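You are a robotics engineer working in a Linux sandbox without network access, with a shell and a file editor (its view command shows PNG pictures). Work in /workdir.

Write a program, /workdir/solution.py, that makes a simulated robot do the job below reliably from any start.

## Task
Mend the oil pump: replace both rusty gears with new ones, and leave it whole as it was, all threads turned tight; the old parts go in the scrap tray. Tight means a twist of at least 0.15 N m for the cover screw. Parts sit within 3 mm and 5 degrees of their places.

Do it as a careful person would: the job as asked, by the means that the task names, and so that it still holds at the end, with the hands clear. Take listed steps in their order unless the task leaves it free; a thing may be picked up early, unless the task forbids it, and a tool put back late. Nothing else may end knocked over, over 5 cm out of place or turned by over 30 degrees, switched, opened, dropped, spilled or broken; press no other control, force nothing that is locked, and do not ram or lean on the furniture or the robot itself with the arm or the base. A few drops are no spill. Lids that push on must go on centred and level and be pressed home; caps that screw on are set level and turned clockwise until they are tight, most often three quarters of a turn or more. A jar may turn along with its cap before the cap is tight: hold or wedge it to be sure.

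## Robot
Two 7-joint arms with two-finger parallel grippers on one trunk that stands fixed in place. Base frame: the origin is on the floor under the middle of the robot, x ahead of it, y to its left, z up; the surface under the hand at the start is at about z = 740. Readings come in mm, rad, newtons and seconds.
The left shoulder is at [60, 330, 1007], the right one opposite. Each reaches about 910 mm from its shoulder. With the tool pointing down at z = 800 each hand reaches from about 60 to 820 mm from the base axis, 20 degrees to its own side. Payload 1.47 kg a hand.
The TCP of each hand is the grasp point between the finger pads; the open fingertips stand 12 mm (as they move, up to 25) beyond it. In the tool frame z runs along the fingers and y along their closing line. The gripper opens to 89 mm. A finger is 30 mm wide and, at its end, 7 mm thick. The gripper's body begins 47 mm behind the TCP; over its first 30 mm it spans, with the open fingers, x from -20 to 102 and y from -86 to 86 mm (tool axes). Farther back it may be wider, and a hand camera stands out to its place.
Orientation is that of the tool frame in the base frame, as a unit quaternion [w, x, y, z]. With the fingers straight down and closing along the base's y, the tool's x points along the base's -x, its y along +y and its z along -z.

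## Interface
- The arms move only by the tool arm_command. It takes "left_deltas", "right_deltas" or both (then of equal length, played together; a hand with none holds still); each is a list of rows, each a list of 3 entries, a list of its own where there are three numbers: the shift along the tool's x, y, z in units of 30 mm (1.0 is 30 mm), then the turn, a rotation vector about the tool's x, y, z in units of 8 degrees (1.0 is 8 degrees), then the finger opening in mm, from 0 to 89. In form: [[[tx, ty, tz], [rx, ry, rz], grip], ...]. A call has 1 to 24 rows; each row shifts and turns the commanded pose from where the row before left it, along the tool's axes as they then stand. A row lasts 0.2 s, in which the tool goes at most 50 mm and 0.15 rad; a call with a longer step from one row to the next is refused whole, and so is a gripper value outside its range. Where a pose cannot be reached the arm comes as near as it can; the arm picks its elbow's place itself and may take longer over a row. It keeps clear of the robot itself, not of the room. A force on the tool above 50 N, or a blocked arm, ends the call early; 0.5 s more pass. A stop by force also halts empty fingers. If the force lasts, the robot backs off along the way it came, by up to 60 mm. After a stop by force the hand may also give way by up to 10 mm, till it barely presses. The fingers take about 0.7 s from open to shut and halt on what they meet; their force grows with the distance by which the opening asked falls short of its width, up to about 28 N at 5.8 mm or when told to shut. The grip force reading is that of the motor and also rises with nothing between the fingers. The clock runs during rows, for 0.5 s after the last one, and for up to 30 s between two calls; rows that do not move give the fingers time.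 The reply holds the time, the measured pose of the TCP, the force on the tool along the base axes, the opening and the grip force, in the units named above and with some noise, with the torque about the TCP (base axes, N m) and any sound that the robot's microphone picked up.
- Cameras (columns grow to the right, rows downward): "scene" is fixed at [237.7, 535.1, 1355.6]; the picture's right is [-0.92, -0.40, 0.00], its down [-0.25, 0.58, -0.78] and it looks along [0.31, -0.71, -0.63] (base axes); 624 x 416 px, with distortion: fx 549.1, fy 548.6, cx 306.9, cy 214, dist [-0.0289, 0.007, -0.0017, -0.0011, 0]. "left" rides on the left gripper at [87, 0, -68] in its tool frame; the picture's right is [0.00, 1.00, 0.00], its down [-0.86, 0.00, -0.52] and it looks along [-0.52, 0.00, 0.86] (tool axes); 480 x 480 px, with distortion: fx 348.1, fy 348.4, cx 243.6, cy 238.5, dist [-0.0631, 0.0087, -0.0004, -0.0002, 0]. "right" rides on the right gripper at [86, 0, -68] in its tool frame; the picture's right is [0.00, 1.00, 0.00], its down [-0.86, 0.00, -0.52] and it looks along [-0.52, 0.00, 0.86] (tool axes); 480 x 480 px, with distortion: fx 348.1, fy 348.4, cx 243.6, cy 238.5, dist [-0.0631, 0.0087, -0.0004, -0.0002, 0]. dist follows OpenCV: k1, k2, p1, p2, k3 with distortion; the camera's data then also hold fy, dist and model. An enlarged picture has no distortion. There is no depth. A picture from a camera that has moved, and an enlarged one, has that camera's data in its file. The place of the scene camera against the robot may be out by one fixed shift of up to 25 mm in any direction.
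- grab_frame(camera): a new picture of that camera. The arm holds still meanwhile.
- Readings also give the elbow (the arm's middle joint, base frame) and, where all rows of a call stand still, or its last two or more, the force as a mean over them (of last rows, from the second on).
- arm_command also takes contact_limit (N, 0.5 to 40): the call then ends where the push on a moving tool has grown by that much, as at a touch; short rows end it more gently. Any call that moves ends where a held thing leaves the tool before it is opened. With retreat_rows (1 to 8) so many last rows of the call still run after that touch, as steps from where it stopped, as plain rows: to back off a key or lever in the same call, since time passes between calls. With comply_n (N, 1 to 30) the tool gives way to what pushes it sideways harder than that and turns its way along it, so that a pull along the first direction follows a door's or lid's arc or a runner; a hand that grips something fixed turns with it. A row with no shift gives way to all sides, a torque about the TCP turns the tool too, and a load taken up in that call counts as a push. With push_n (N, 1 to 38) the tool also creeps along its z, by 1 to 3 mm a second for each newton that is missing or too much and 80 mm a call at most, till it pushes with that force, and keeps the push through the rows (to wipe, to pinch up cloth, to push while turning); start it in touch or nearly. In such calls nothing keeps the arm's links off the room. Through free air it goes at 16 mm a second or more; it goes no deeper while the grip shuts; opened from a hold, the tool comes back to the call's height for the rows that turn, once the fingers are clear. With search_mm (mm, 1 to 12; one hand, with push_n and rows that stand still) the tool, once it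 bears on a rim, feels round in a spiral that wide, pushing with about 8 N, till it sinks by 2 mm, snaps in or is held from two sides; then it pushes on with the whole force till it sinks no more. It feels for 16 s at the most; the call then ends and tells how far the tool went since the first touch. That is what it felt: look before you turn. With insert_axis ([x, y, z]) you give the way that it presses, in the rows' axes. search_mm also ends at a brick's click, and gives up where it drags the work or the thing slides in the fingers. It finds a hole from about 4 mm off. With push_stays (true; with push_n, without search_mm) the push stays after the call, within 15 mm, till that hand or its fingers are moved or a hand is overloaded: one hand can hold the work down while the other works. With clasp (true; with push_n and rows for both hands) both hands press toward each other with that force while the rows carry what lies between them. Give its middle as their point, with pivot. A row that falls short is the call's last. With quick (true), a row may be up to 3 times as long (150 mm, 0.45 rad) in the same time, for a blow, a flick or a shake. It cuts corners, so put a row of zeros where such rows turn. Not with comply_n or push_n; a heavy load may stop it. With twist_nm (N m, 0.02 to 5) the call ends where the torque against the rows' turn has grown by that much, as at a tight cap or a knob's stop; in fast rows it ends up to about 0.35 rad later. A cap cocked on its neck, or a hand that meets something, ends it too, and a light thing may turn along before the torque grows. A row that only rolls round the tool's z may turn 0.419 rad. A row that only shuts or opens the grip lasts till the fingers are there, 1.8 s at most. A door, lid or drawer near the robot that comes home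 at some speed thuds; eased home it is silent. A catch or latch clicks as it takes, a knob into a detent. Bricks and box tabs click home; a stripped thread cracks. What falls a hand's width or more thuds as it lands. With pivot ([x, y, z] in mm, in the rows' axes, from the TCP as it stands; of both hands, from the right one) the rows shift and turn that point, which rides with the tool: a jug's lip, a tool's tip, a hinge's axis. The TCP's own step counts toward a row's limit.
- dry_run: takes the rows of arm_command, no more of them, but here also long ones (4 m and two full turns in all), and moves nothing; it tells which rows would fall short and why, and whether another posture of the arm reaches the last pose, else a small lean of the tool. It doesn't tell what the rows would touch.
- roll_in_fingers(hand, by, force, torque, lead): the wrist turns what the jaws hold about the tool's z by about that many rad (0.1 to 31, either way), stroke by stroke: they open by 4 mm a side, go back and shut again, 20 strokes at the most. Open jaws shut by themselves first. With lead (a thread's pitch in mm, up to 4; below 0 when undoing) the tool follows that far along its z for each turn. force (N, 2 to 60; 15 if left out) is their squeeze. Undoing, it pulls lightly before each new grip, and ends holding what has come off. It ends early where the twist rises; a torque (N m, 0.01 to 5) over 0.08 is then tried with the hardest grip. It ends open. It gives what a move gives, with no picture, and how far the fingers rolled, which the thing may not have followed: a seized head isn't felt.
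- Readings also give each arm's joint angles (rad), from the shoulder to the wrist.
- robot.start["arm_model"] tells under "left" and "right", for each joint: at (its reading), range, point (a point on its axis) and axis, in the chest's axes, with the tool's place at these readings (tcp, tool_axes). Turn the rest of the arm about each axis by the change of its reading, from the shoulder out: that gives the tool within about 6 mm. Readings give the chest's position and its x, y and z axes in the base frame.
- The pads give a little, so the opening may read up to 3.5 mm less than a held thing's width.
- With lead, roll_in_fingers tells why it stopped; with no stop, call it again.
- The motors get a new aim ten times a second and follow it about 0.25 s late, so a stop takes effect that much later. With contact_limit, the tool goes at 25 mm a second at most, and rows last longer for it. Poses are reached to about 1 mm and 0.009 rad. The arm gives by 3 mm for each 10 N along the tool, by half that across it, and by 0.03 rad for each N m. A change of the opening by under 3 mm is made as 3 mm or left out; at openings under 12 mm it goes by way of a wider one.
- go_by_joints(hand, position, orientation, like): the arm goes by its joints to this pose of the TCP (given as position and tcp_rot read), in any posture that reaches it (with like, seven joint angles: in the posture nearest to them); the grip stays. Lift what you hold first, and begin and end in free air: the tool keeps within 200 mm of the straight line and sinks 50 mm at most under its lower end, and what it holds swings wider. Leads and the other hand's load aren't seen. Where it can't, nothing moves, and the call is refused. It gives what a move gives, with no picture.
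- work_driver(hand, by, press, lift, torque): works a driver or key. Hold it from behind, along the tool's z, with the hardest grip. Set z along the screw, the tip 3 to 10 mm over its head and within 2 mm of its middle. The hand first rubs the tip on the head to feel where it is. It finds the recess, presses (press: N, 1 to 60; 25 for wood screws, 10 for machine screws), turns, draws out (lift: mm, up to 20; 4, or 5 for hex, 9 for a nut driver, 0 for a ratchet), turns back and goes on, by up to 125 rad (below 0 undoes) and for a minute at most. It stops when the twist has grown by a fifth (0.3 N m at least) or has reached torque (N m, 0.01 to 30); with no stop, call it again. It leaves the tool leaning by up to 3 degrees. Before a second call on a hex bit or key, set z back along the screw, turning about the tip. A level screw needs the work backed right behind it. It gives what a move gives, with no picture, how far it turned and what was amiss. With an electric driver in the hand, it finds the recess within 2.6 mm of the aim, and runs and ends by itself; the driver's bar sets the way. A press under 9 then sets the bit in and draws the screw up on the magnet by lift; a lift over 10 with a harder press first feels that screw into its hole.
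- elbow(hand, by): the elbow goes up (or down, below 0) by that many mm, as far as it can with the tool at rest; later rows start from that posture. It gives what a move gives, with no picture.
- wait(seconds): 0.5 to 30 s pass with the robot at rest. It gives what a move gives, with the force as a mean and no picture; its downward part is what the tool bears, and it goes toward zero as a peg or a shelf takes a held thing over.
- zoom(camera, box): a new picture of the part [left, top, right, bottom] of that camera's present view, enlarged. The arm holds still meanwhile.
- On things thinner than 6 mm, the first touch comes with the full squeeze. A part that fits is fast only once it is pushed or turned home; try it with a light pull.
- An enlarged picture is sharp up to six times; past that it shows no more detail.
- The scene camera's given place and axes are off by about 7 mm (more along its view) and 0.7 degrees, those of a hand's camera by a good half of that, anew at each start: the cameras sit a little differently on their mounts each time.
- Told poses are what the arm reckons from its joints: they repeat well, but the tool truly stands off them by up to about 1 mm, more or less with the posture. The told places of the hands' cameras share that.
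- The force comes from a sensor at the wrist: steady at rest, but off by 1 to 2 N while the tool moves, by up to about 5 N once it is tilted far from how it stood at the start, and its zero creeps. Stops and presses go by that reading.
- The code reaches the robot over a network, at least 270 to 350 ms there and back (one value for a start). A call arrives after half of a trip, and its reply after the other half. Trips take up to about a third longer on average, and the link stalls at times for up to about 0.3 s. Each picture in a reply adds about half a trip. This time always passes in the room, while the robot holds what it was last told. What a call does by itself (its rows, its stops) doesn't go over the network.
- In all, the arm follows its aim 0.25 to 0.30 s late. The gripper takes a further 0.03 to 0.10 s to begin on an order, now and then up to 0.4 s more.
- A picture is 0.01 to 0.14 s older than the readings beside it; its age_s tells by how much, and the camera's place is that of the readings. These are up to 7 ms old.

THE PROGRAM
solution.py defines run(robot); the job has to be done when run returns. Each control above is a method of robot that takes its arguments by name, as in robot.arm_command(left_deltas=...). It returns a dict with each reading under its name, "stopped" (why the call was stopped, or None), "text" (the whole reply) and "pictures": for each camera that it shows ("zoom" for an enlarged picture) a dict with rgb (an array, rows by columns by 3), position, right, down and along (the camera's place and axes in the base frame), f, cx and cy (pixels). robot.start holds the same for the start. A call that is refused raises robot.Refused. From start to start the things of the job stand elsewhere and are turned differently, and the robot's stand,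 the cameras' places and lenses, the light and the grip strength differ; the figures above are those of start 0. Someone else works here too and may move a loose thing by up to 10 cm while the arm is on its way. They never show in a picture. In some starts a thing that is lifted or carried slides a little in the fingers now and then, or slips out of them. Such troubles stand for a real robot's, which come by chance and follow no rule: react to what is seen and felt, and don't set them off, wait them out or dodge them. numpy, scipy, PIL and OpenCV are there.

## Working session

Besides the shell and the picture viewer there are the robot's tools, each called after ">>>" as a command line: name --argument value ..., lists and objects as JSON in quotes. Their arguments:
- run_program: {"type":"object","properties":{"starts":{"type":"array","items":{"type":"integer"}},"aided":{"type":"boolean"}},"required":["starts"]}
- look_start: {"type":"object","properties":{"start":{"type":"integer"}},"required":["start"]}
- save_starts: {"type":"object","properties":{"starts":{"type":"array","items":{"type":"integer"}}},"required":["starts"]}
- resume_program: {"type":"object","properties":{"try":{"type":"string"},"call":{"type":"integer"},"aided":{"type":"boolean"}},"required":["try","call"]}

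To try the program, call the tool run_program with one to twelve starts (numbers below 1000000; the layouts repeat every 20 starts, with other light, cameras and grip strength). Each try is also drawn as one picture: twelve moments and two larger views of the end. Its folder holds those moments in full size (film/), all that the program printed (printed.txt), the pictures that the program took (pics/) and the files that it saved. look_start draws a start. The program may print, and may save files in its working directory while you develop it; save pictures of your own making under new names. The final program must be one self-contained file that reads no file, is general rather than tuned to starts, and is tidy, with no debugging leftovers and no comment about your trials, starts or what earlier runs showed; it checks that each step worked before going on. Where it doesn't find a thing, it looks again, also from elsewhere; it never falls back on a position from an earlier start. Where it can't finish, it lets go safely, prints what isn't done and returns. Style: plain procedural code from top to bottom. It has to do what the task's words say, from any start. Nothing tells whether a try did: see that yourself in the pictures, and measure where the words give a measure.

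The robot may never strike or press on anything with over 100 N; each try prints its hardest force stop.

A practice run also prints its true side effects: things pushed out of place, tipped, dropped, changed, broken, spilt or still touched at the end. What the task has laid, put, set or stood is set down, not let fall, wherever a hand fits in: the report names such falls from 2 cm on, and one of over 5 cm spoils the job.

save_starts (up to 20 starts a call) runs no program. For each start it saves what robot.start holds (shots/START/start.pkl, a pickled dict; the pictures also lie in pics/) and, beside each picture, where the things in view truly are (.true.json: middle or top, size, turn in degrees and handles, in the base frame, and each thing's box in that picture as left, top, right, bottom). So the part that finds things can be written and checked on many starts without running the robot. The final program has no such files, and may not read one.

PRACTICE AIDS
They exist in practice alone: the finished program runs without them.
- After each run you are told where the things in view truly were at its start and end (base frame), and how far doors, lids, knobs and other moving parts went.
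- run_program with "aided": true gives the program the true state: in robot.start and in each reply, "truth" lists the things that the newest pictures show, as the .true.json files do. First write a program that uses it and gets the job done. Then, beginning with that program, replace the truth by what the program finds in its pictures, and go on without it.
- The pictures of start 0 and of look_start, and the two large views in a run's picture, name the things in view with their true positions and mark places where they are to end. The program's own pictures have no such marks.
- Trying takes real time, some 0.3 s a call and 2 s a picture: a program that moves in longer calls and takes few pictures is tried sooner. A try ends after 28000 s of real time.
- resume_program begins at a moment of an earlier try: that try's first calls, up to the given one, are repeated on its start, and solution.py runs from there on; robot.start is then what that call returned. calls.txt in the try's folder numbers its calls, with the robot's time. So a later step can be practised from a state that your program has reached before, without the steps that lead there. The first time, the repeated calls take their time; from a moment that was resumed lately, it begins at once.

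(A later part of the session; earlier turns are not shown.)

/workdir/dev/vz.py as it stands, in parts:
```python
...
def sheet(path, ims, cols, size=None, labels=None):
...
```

View /workdir/v/a.png

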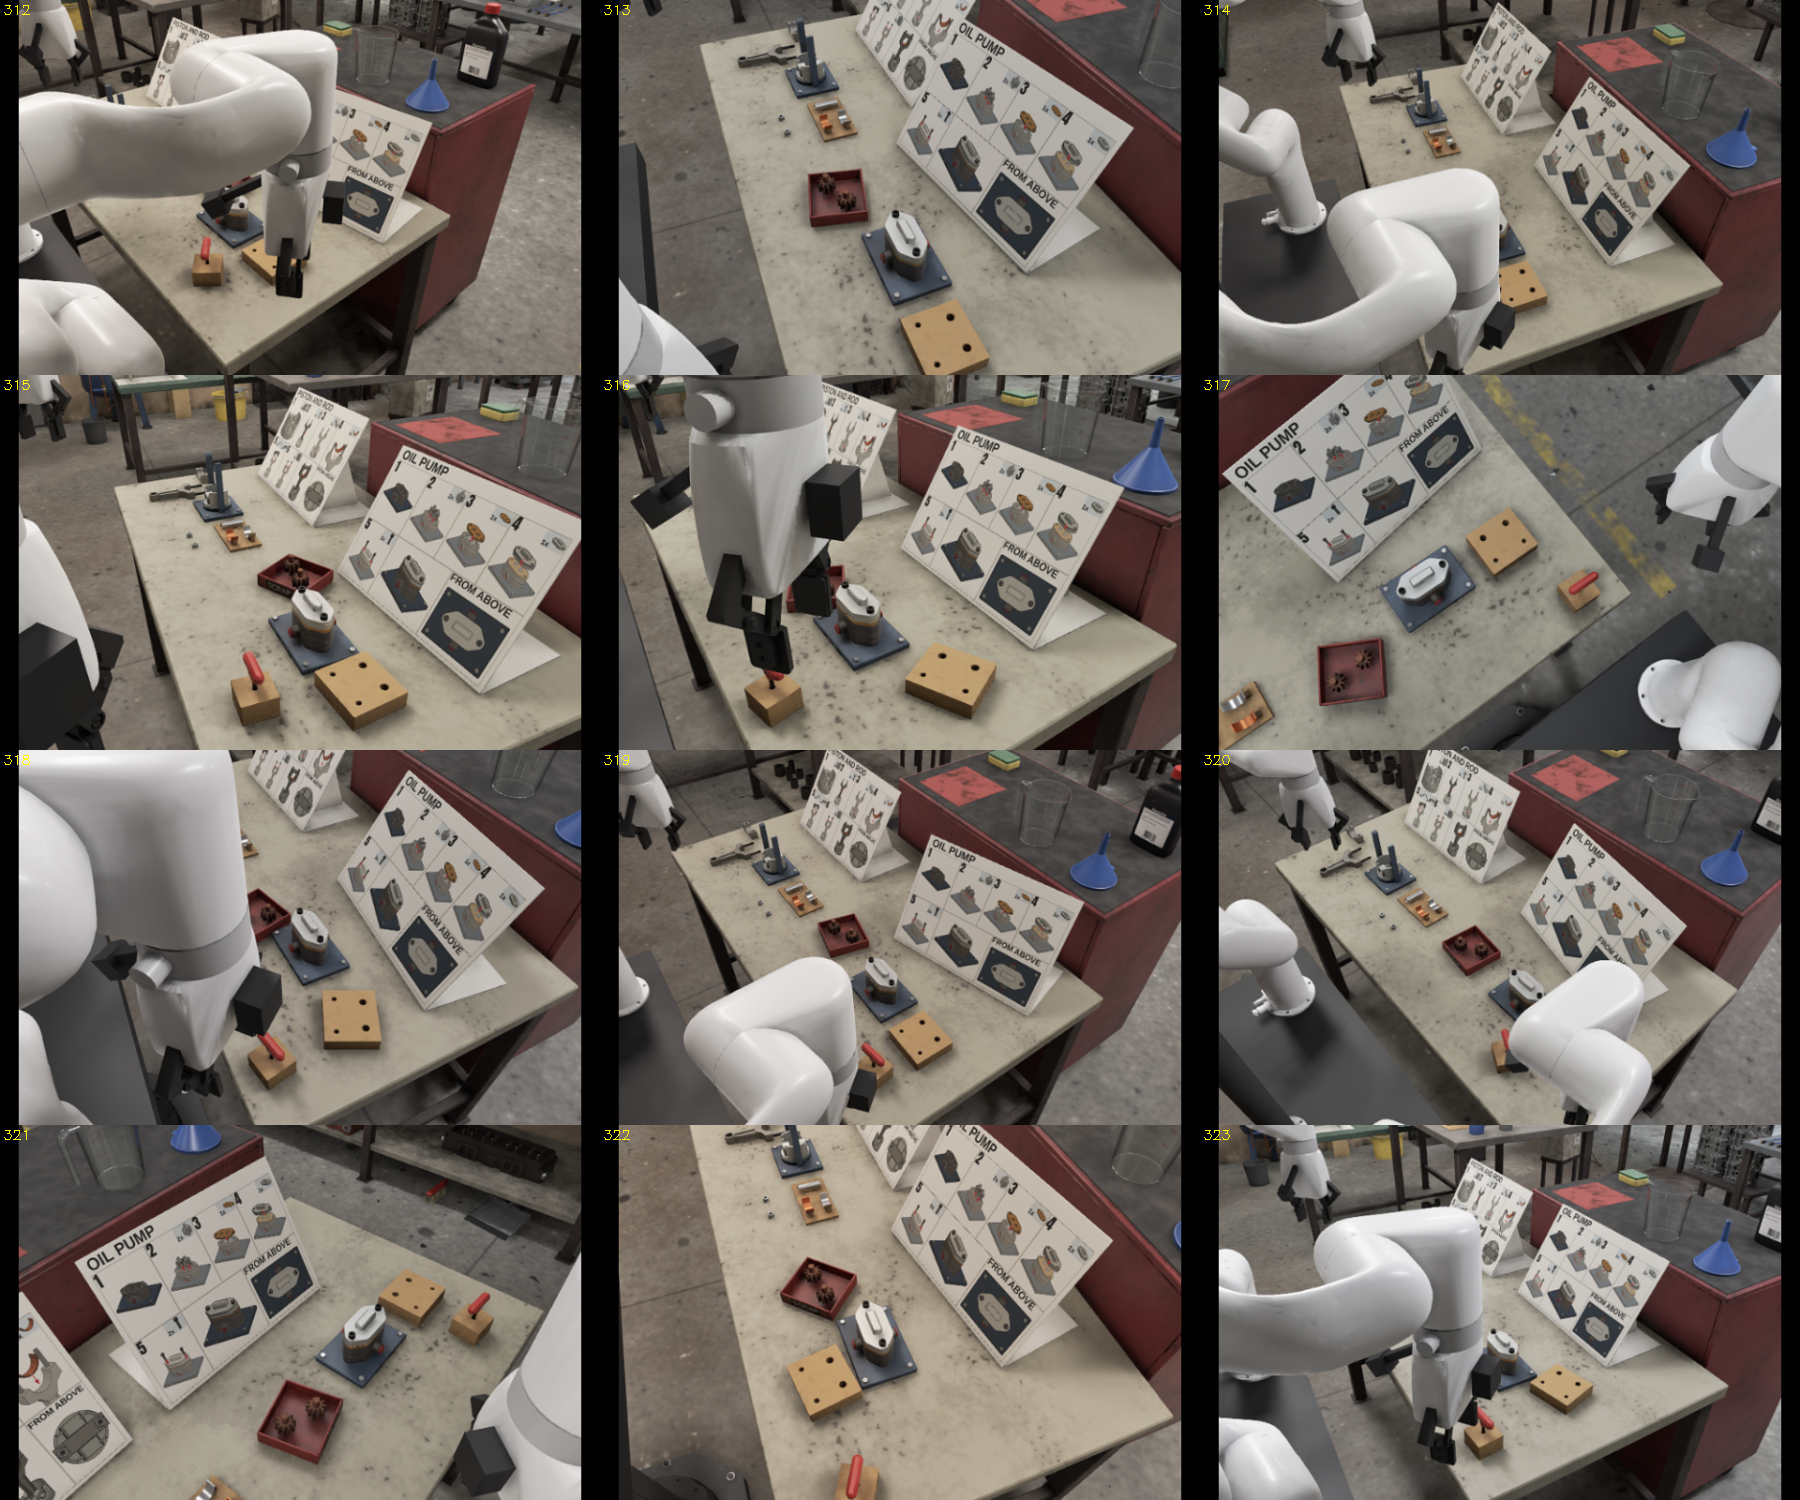

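View /workdir/v/b.png

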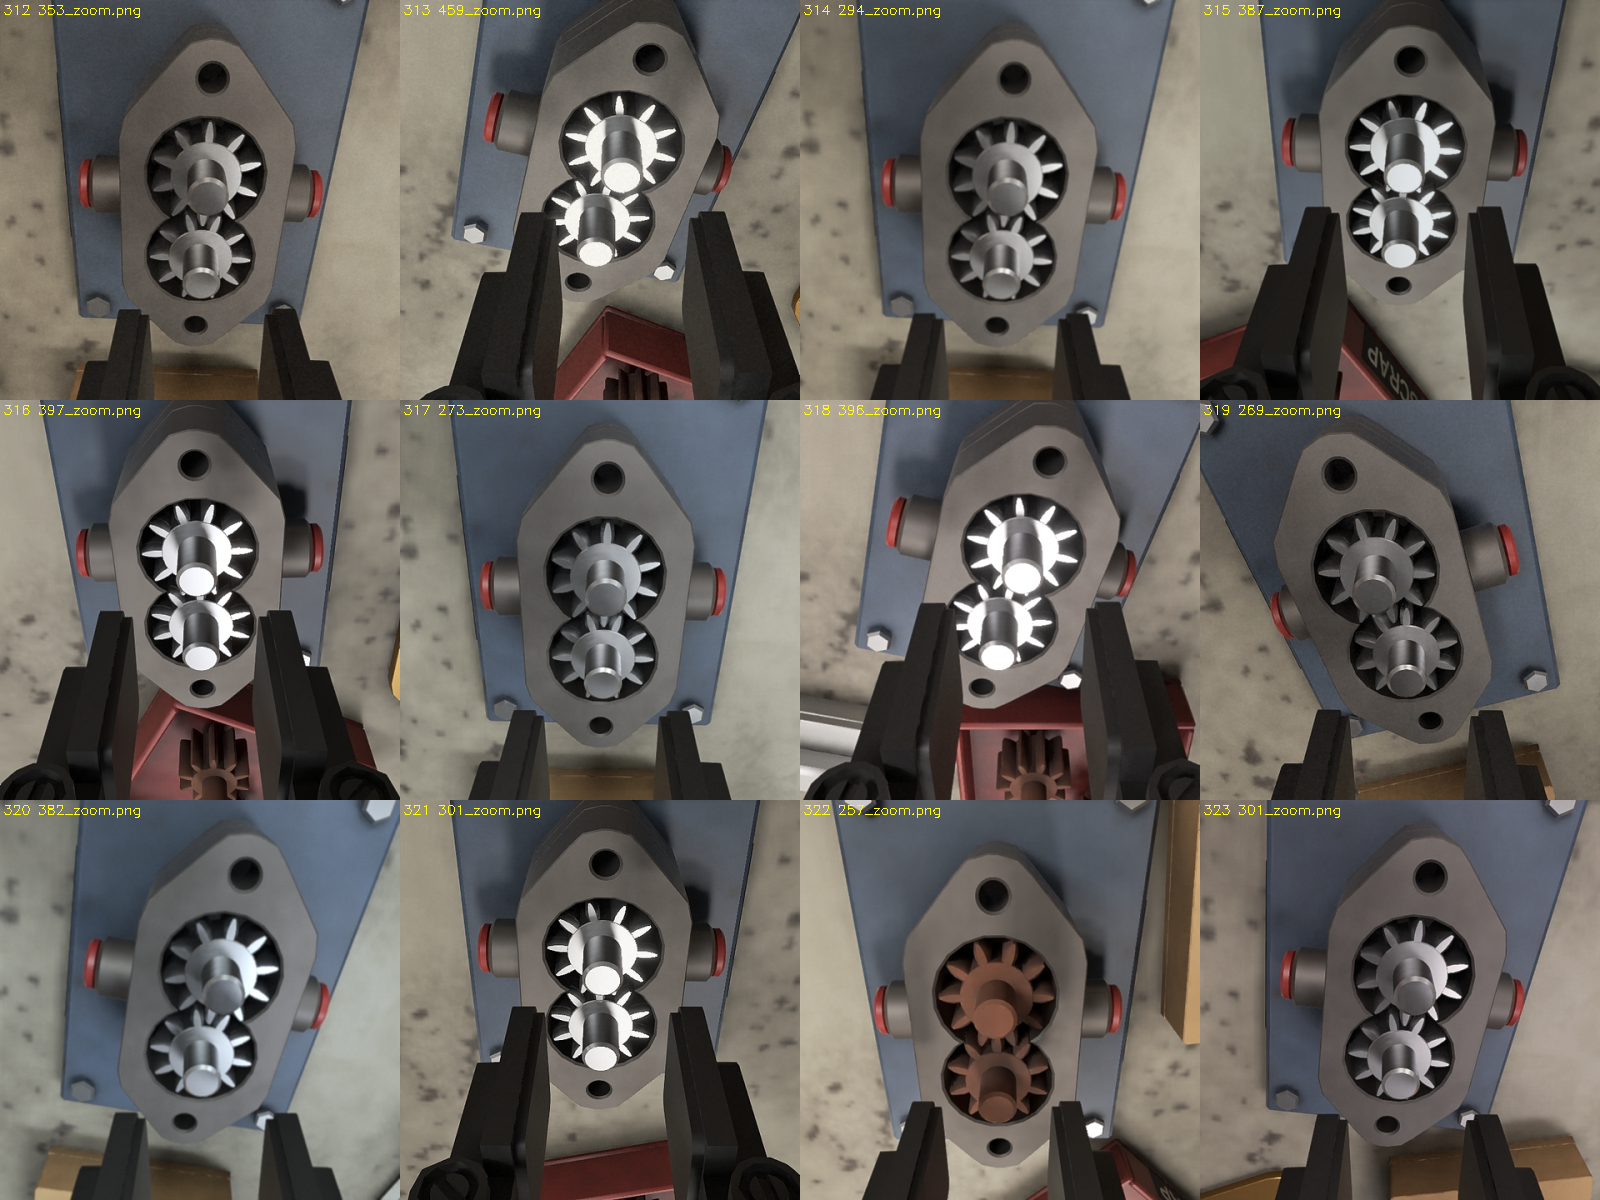

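```bash
cd /workdir && cat > dev/t_end2.py <<'E'
import sys; sys.path.insert(0,'/workdir/dev')
from vz import *
ims, lab = [], []
fs = [f for f in sorted(glob.glob('/workdir/runs/051_start322/pics/*.png')) if 280 < int(f.split('/')[-1][:3]) < 330][:6]
for f in fs: ims.append(cv2.imread(f)[..., ::-1]); lab.append('322 ' + f.split('/')[-1])
for s in (316, 318):
    for f in sorted(glob.glob(f'/workdir/runs/051_start{s}/film/*.png'))[-4:-1]:
        im = cv2.imread(f)[..., ::-1]; ims.append(im[:, 120:520]); lab.append('%d %s' % (s, f.split('/')[-1]))
sheet('/workdir/v/a.png', ims, 3, 450, lab)
E
python3 dev/t_end2.py; head -c 1500 runs/051_start313/calls.txt; echo; grep -n -i "left the tool\|touch" runs/051_start313/calls.txt | head -40 | cut -c1-200
```

```text
1 3.0 s elbow
2 5.3 s arm_command
3 7.8 s arm_command
4 9.1 s wait
5 9.5 s zoom
6 15.5 s arm_command
7 17.6 s arm_command
8 19.1 s elbow
9 20.4 s wait
10 20.8 s zoom
11 24.9 s arm_command
12 26.2 s wait
13 26.6 s zoom
14 30.7 s arm_command
15 32.0 s wait
16 32.4 s zoom
17 35.8 s arm_command
18 37.2 s wait
19 37.6 s grab_frame
20 39.6 s arm_command
21 41.0 s wait
22 41.4 s grab_frame
23 45.3 s arm_command
24 49.1 s arm_command
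25 50.3 s arm_command
26 51.7 s wait
27 53.8 s arm_command
28 55.0 s arm_command
29 56.5 s arm_command
30 57.9 s wait
31 58.3 s zoom
32 64.2 s arm_command
33 66.3 s arm_command
34 67.9 s elbow
35 69.4 s wait
36 69.7 s zoom
37 73.8 s arm_command
38 75.2 s wait
39 75.7 s zoom
40 79.8 s arm_command
41 81.2 s wait
42 81.6 s zoom
43 84.5 s arm_command
44 85.9 s wait
45 86.2 s grab_frame
46 88.2 s arm_command
47 89.6 s wait
48 90.0 s grab_frame
49 100.6 s arm_command
50 102.0 s wait
51 102.4 s zoom
52 106.2 s arm_command
53 107.6 s wait
54 108.0 s zoom
55 112.6 s arm_command
56 113.9 s wait
57 114.3 s zoom
58 117.4 s arm_command
59 118.8 s wait
60 119.1 s zoom
61 124.1 s arm_command
62 125.5 s wait
63 125.9 s zoom
64 129.0 s arm_command
65 130.4 s wait
66 130.8 s zoom
67 136.3 s arm_command
68 137.5 s elbow
69 138.9 s wait
70 139.3 s zoom
71 140.7 s elbow
72 143.7 s arm_command
73 145.0 s wait
74 145.4 s zoom
75 151.1 s arm_command
76 152.6 s elbow
77 154.0 s wait
78 154.4 s zoom
79 157.2 s arm_command
80 159.2 s arm_command
81 161.6 s arm_command
82 166.2 s a
```

View /workdir/v/a.png

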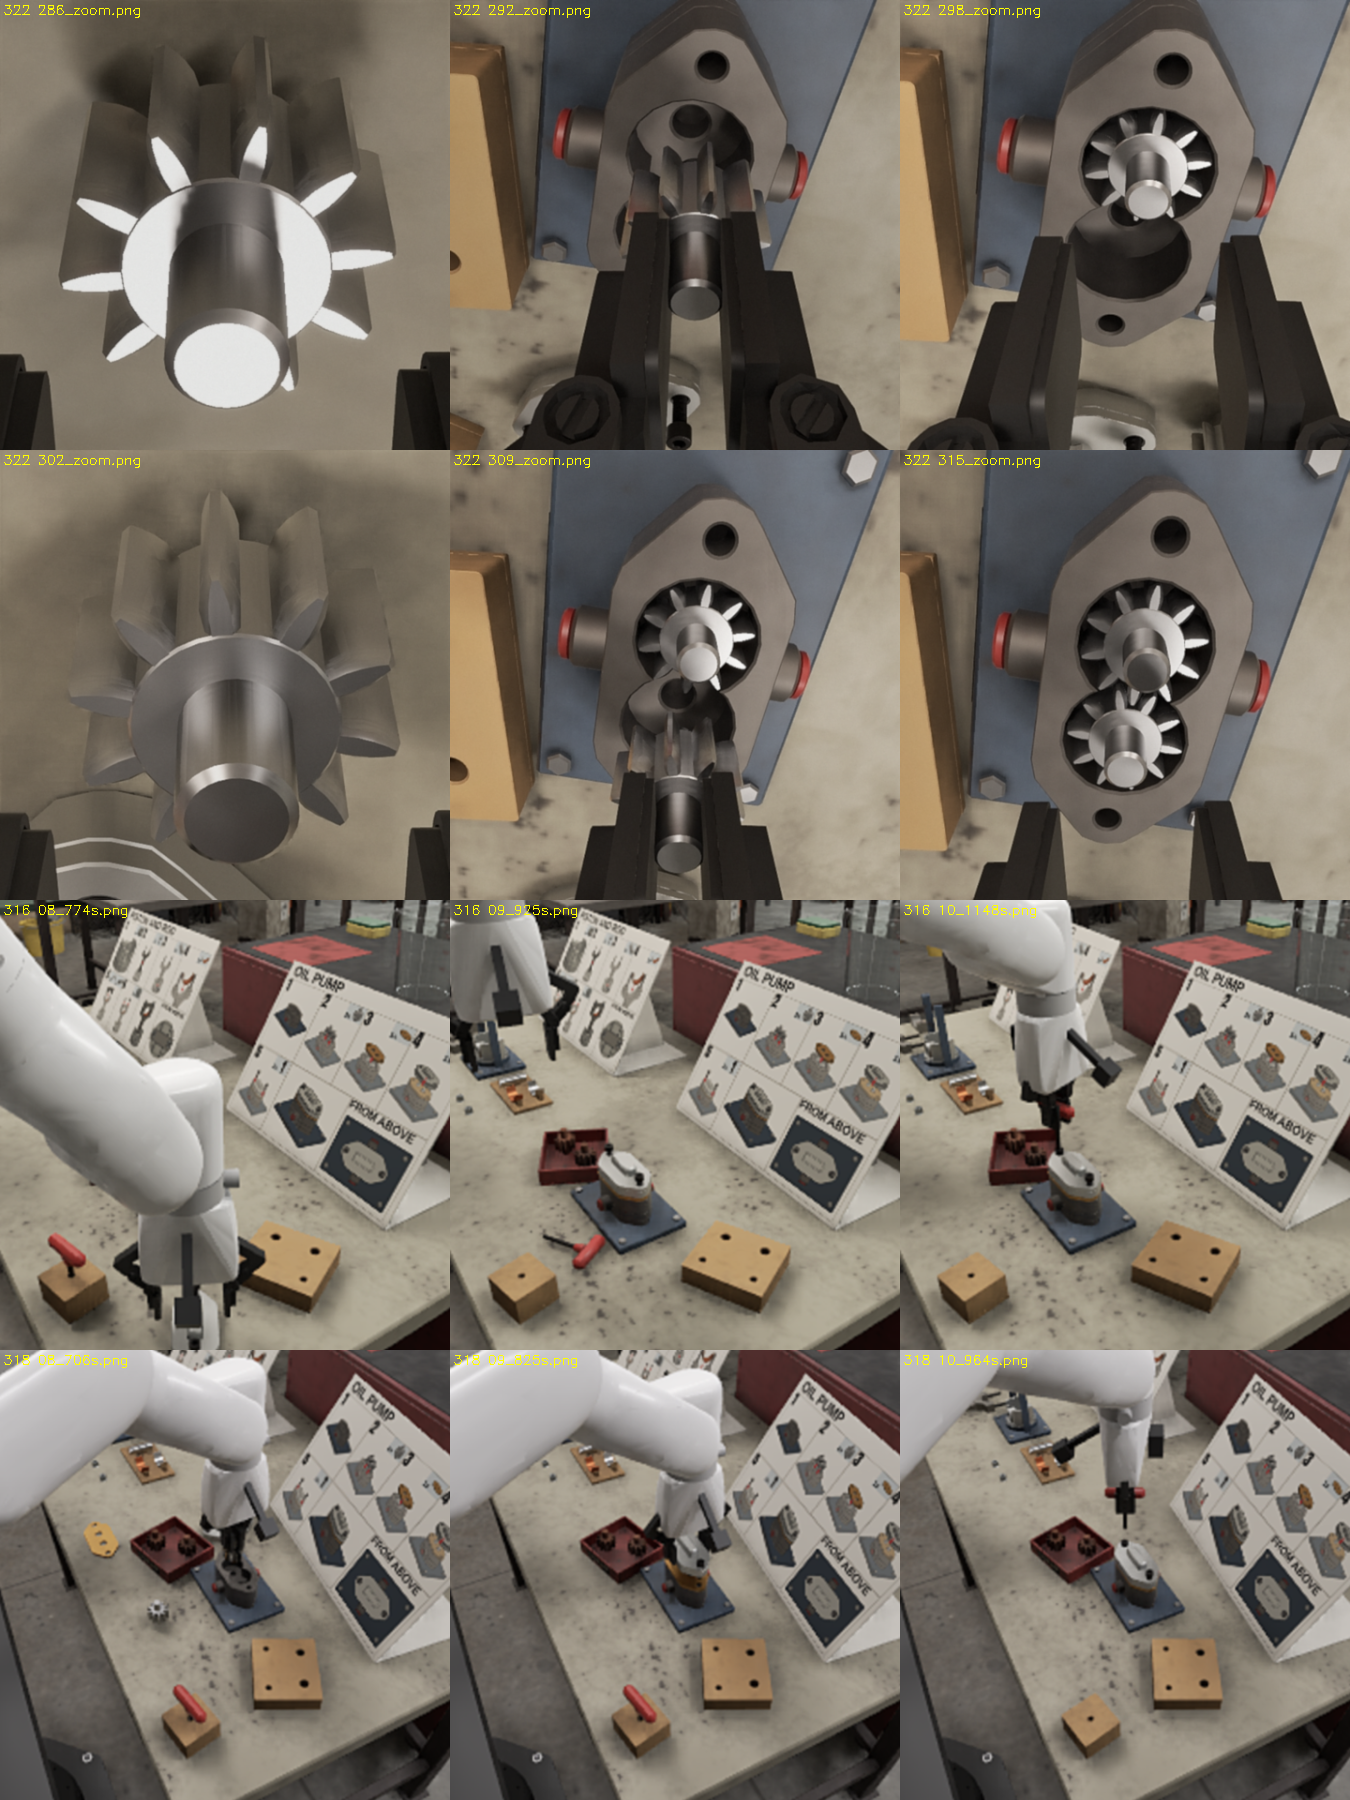

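```bash
cd /workdir && cmp solution.py dev/final_B.py && echo "same as tested build" && python3 -m py_compile solution.py && echo compiles && wc -l solution.py && grep -nE "open\(|pickle|truth|np\.load|imread|imwrite" solution.py | head; ls -d tries/* 2>/dev/null | tail -15; ls | head -40
```

```text
same as tested build
compiles
1872 solution.py
__pycache__
dev
pics
runs
shots
solution.py
src
src_A
src_B
src_bak_ctx10
src_bak_ctx11
src_bak_ctx8
src_bak_ctx9
start0
v
```

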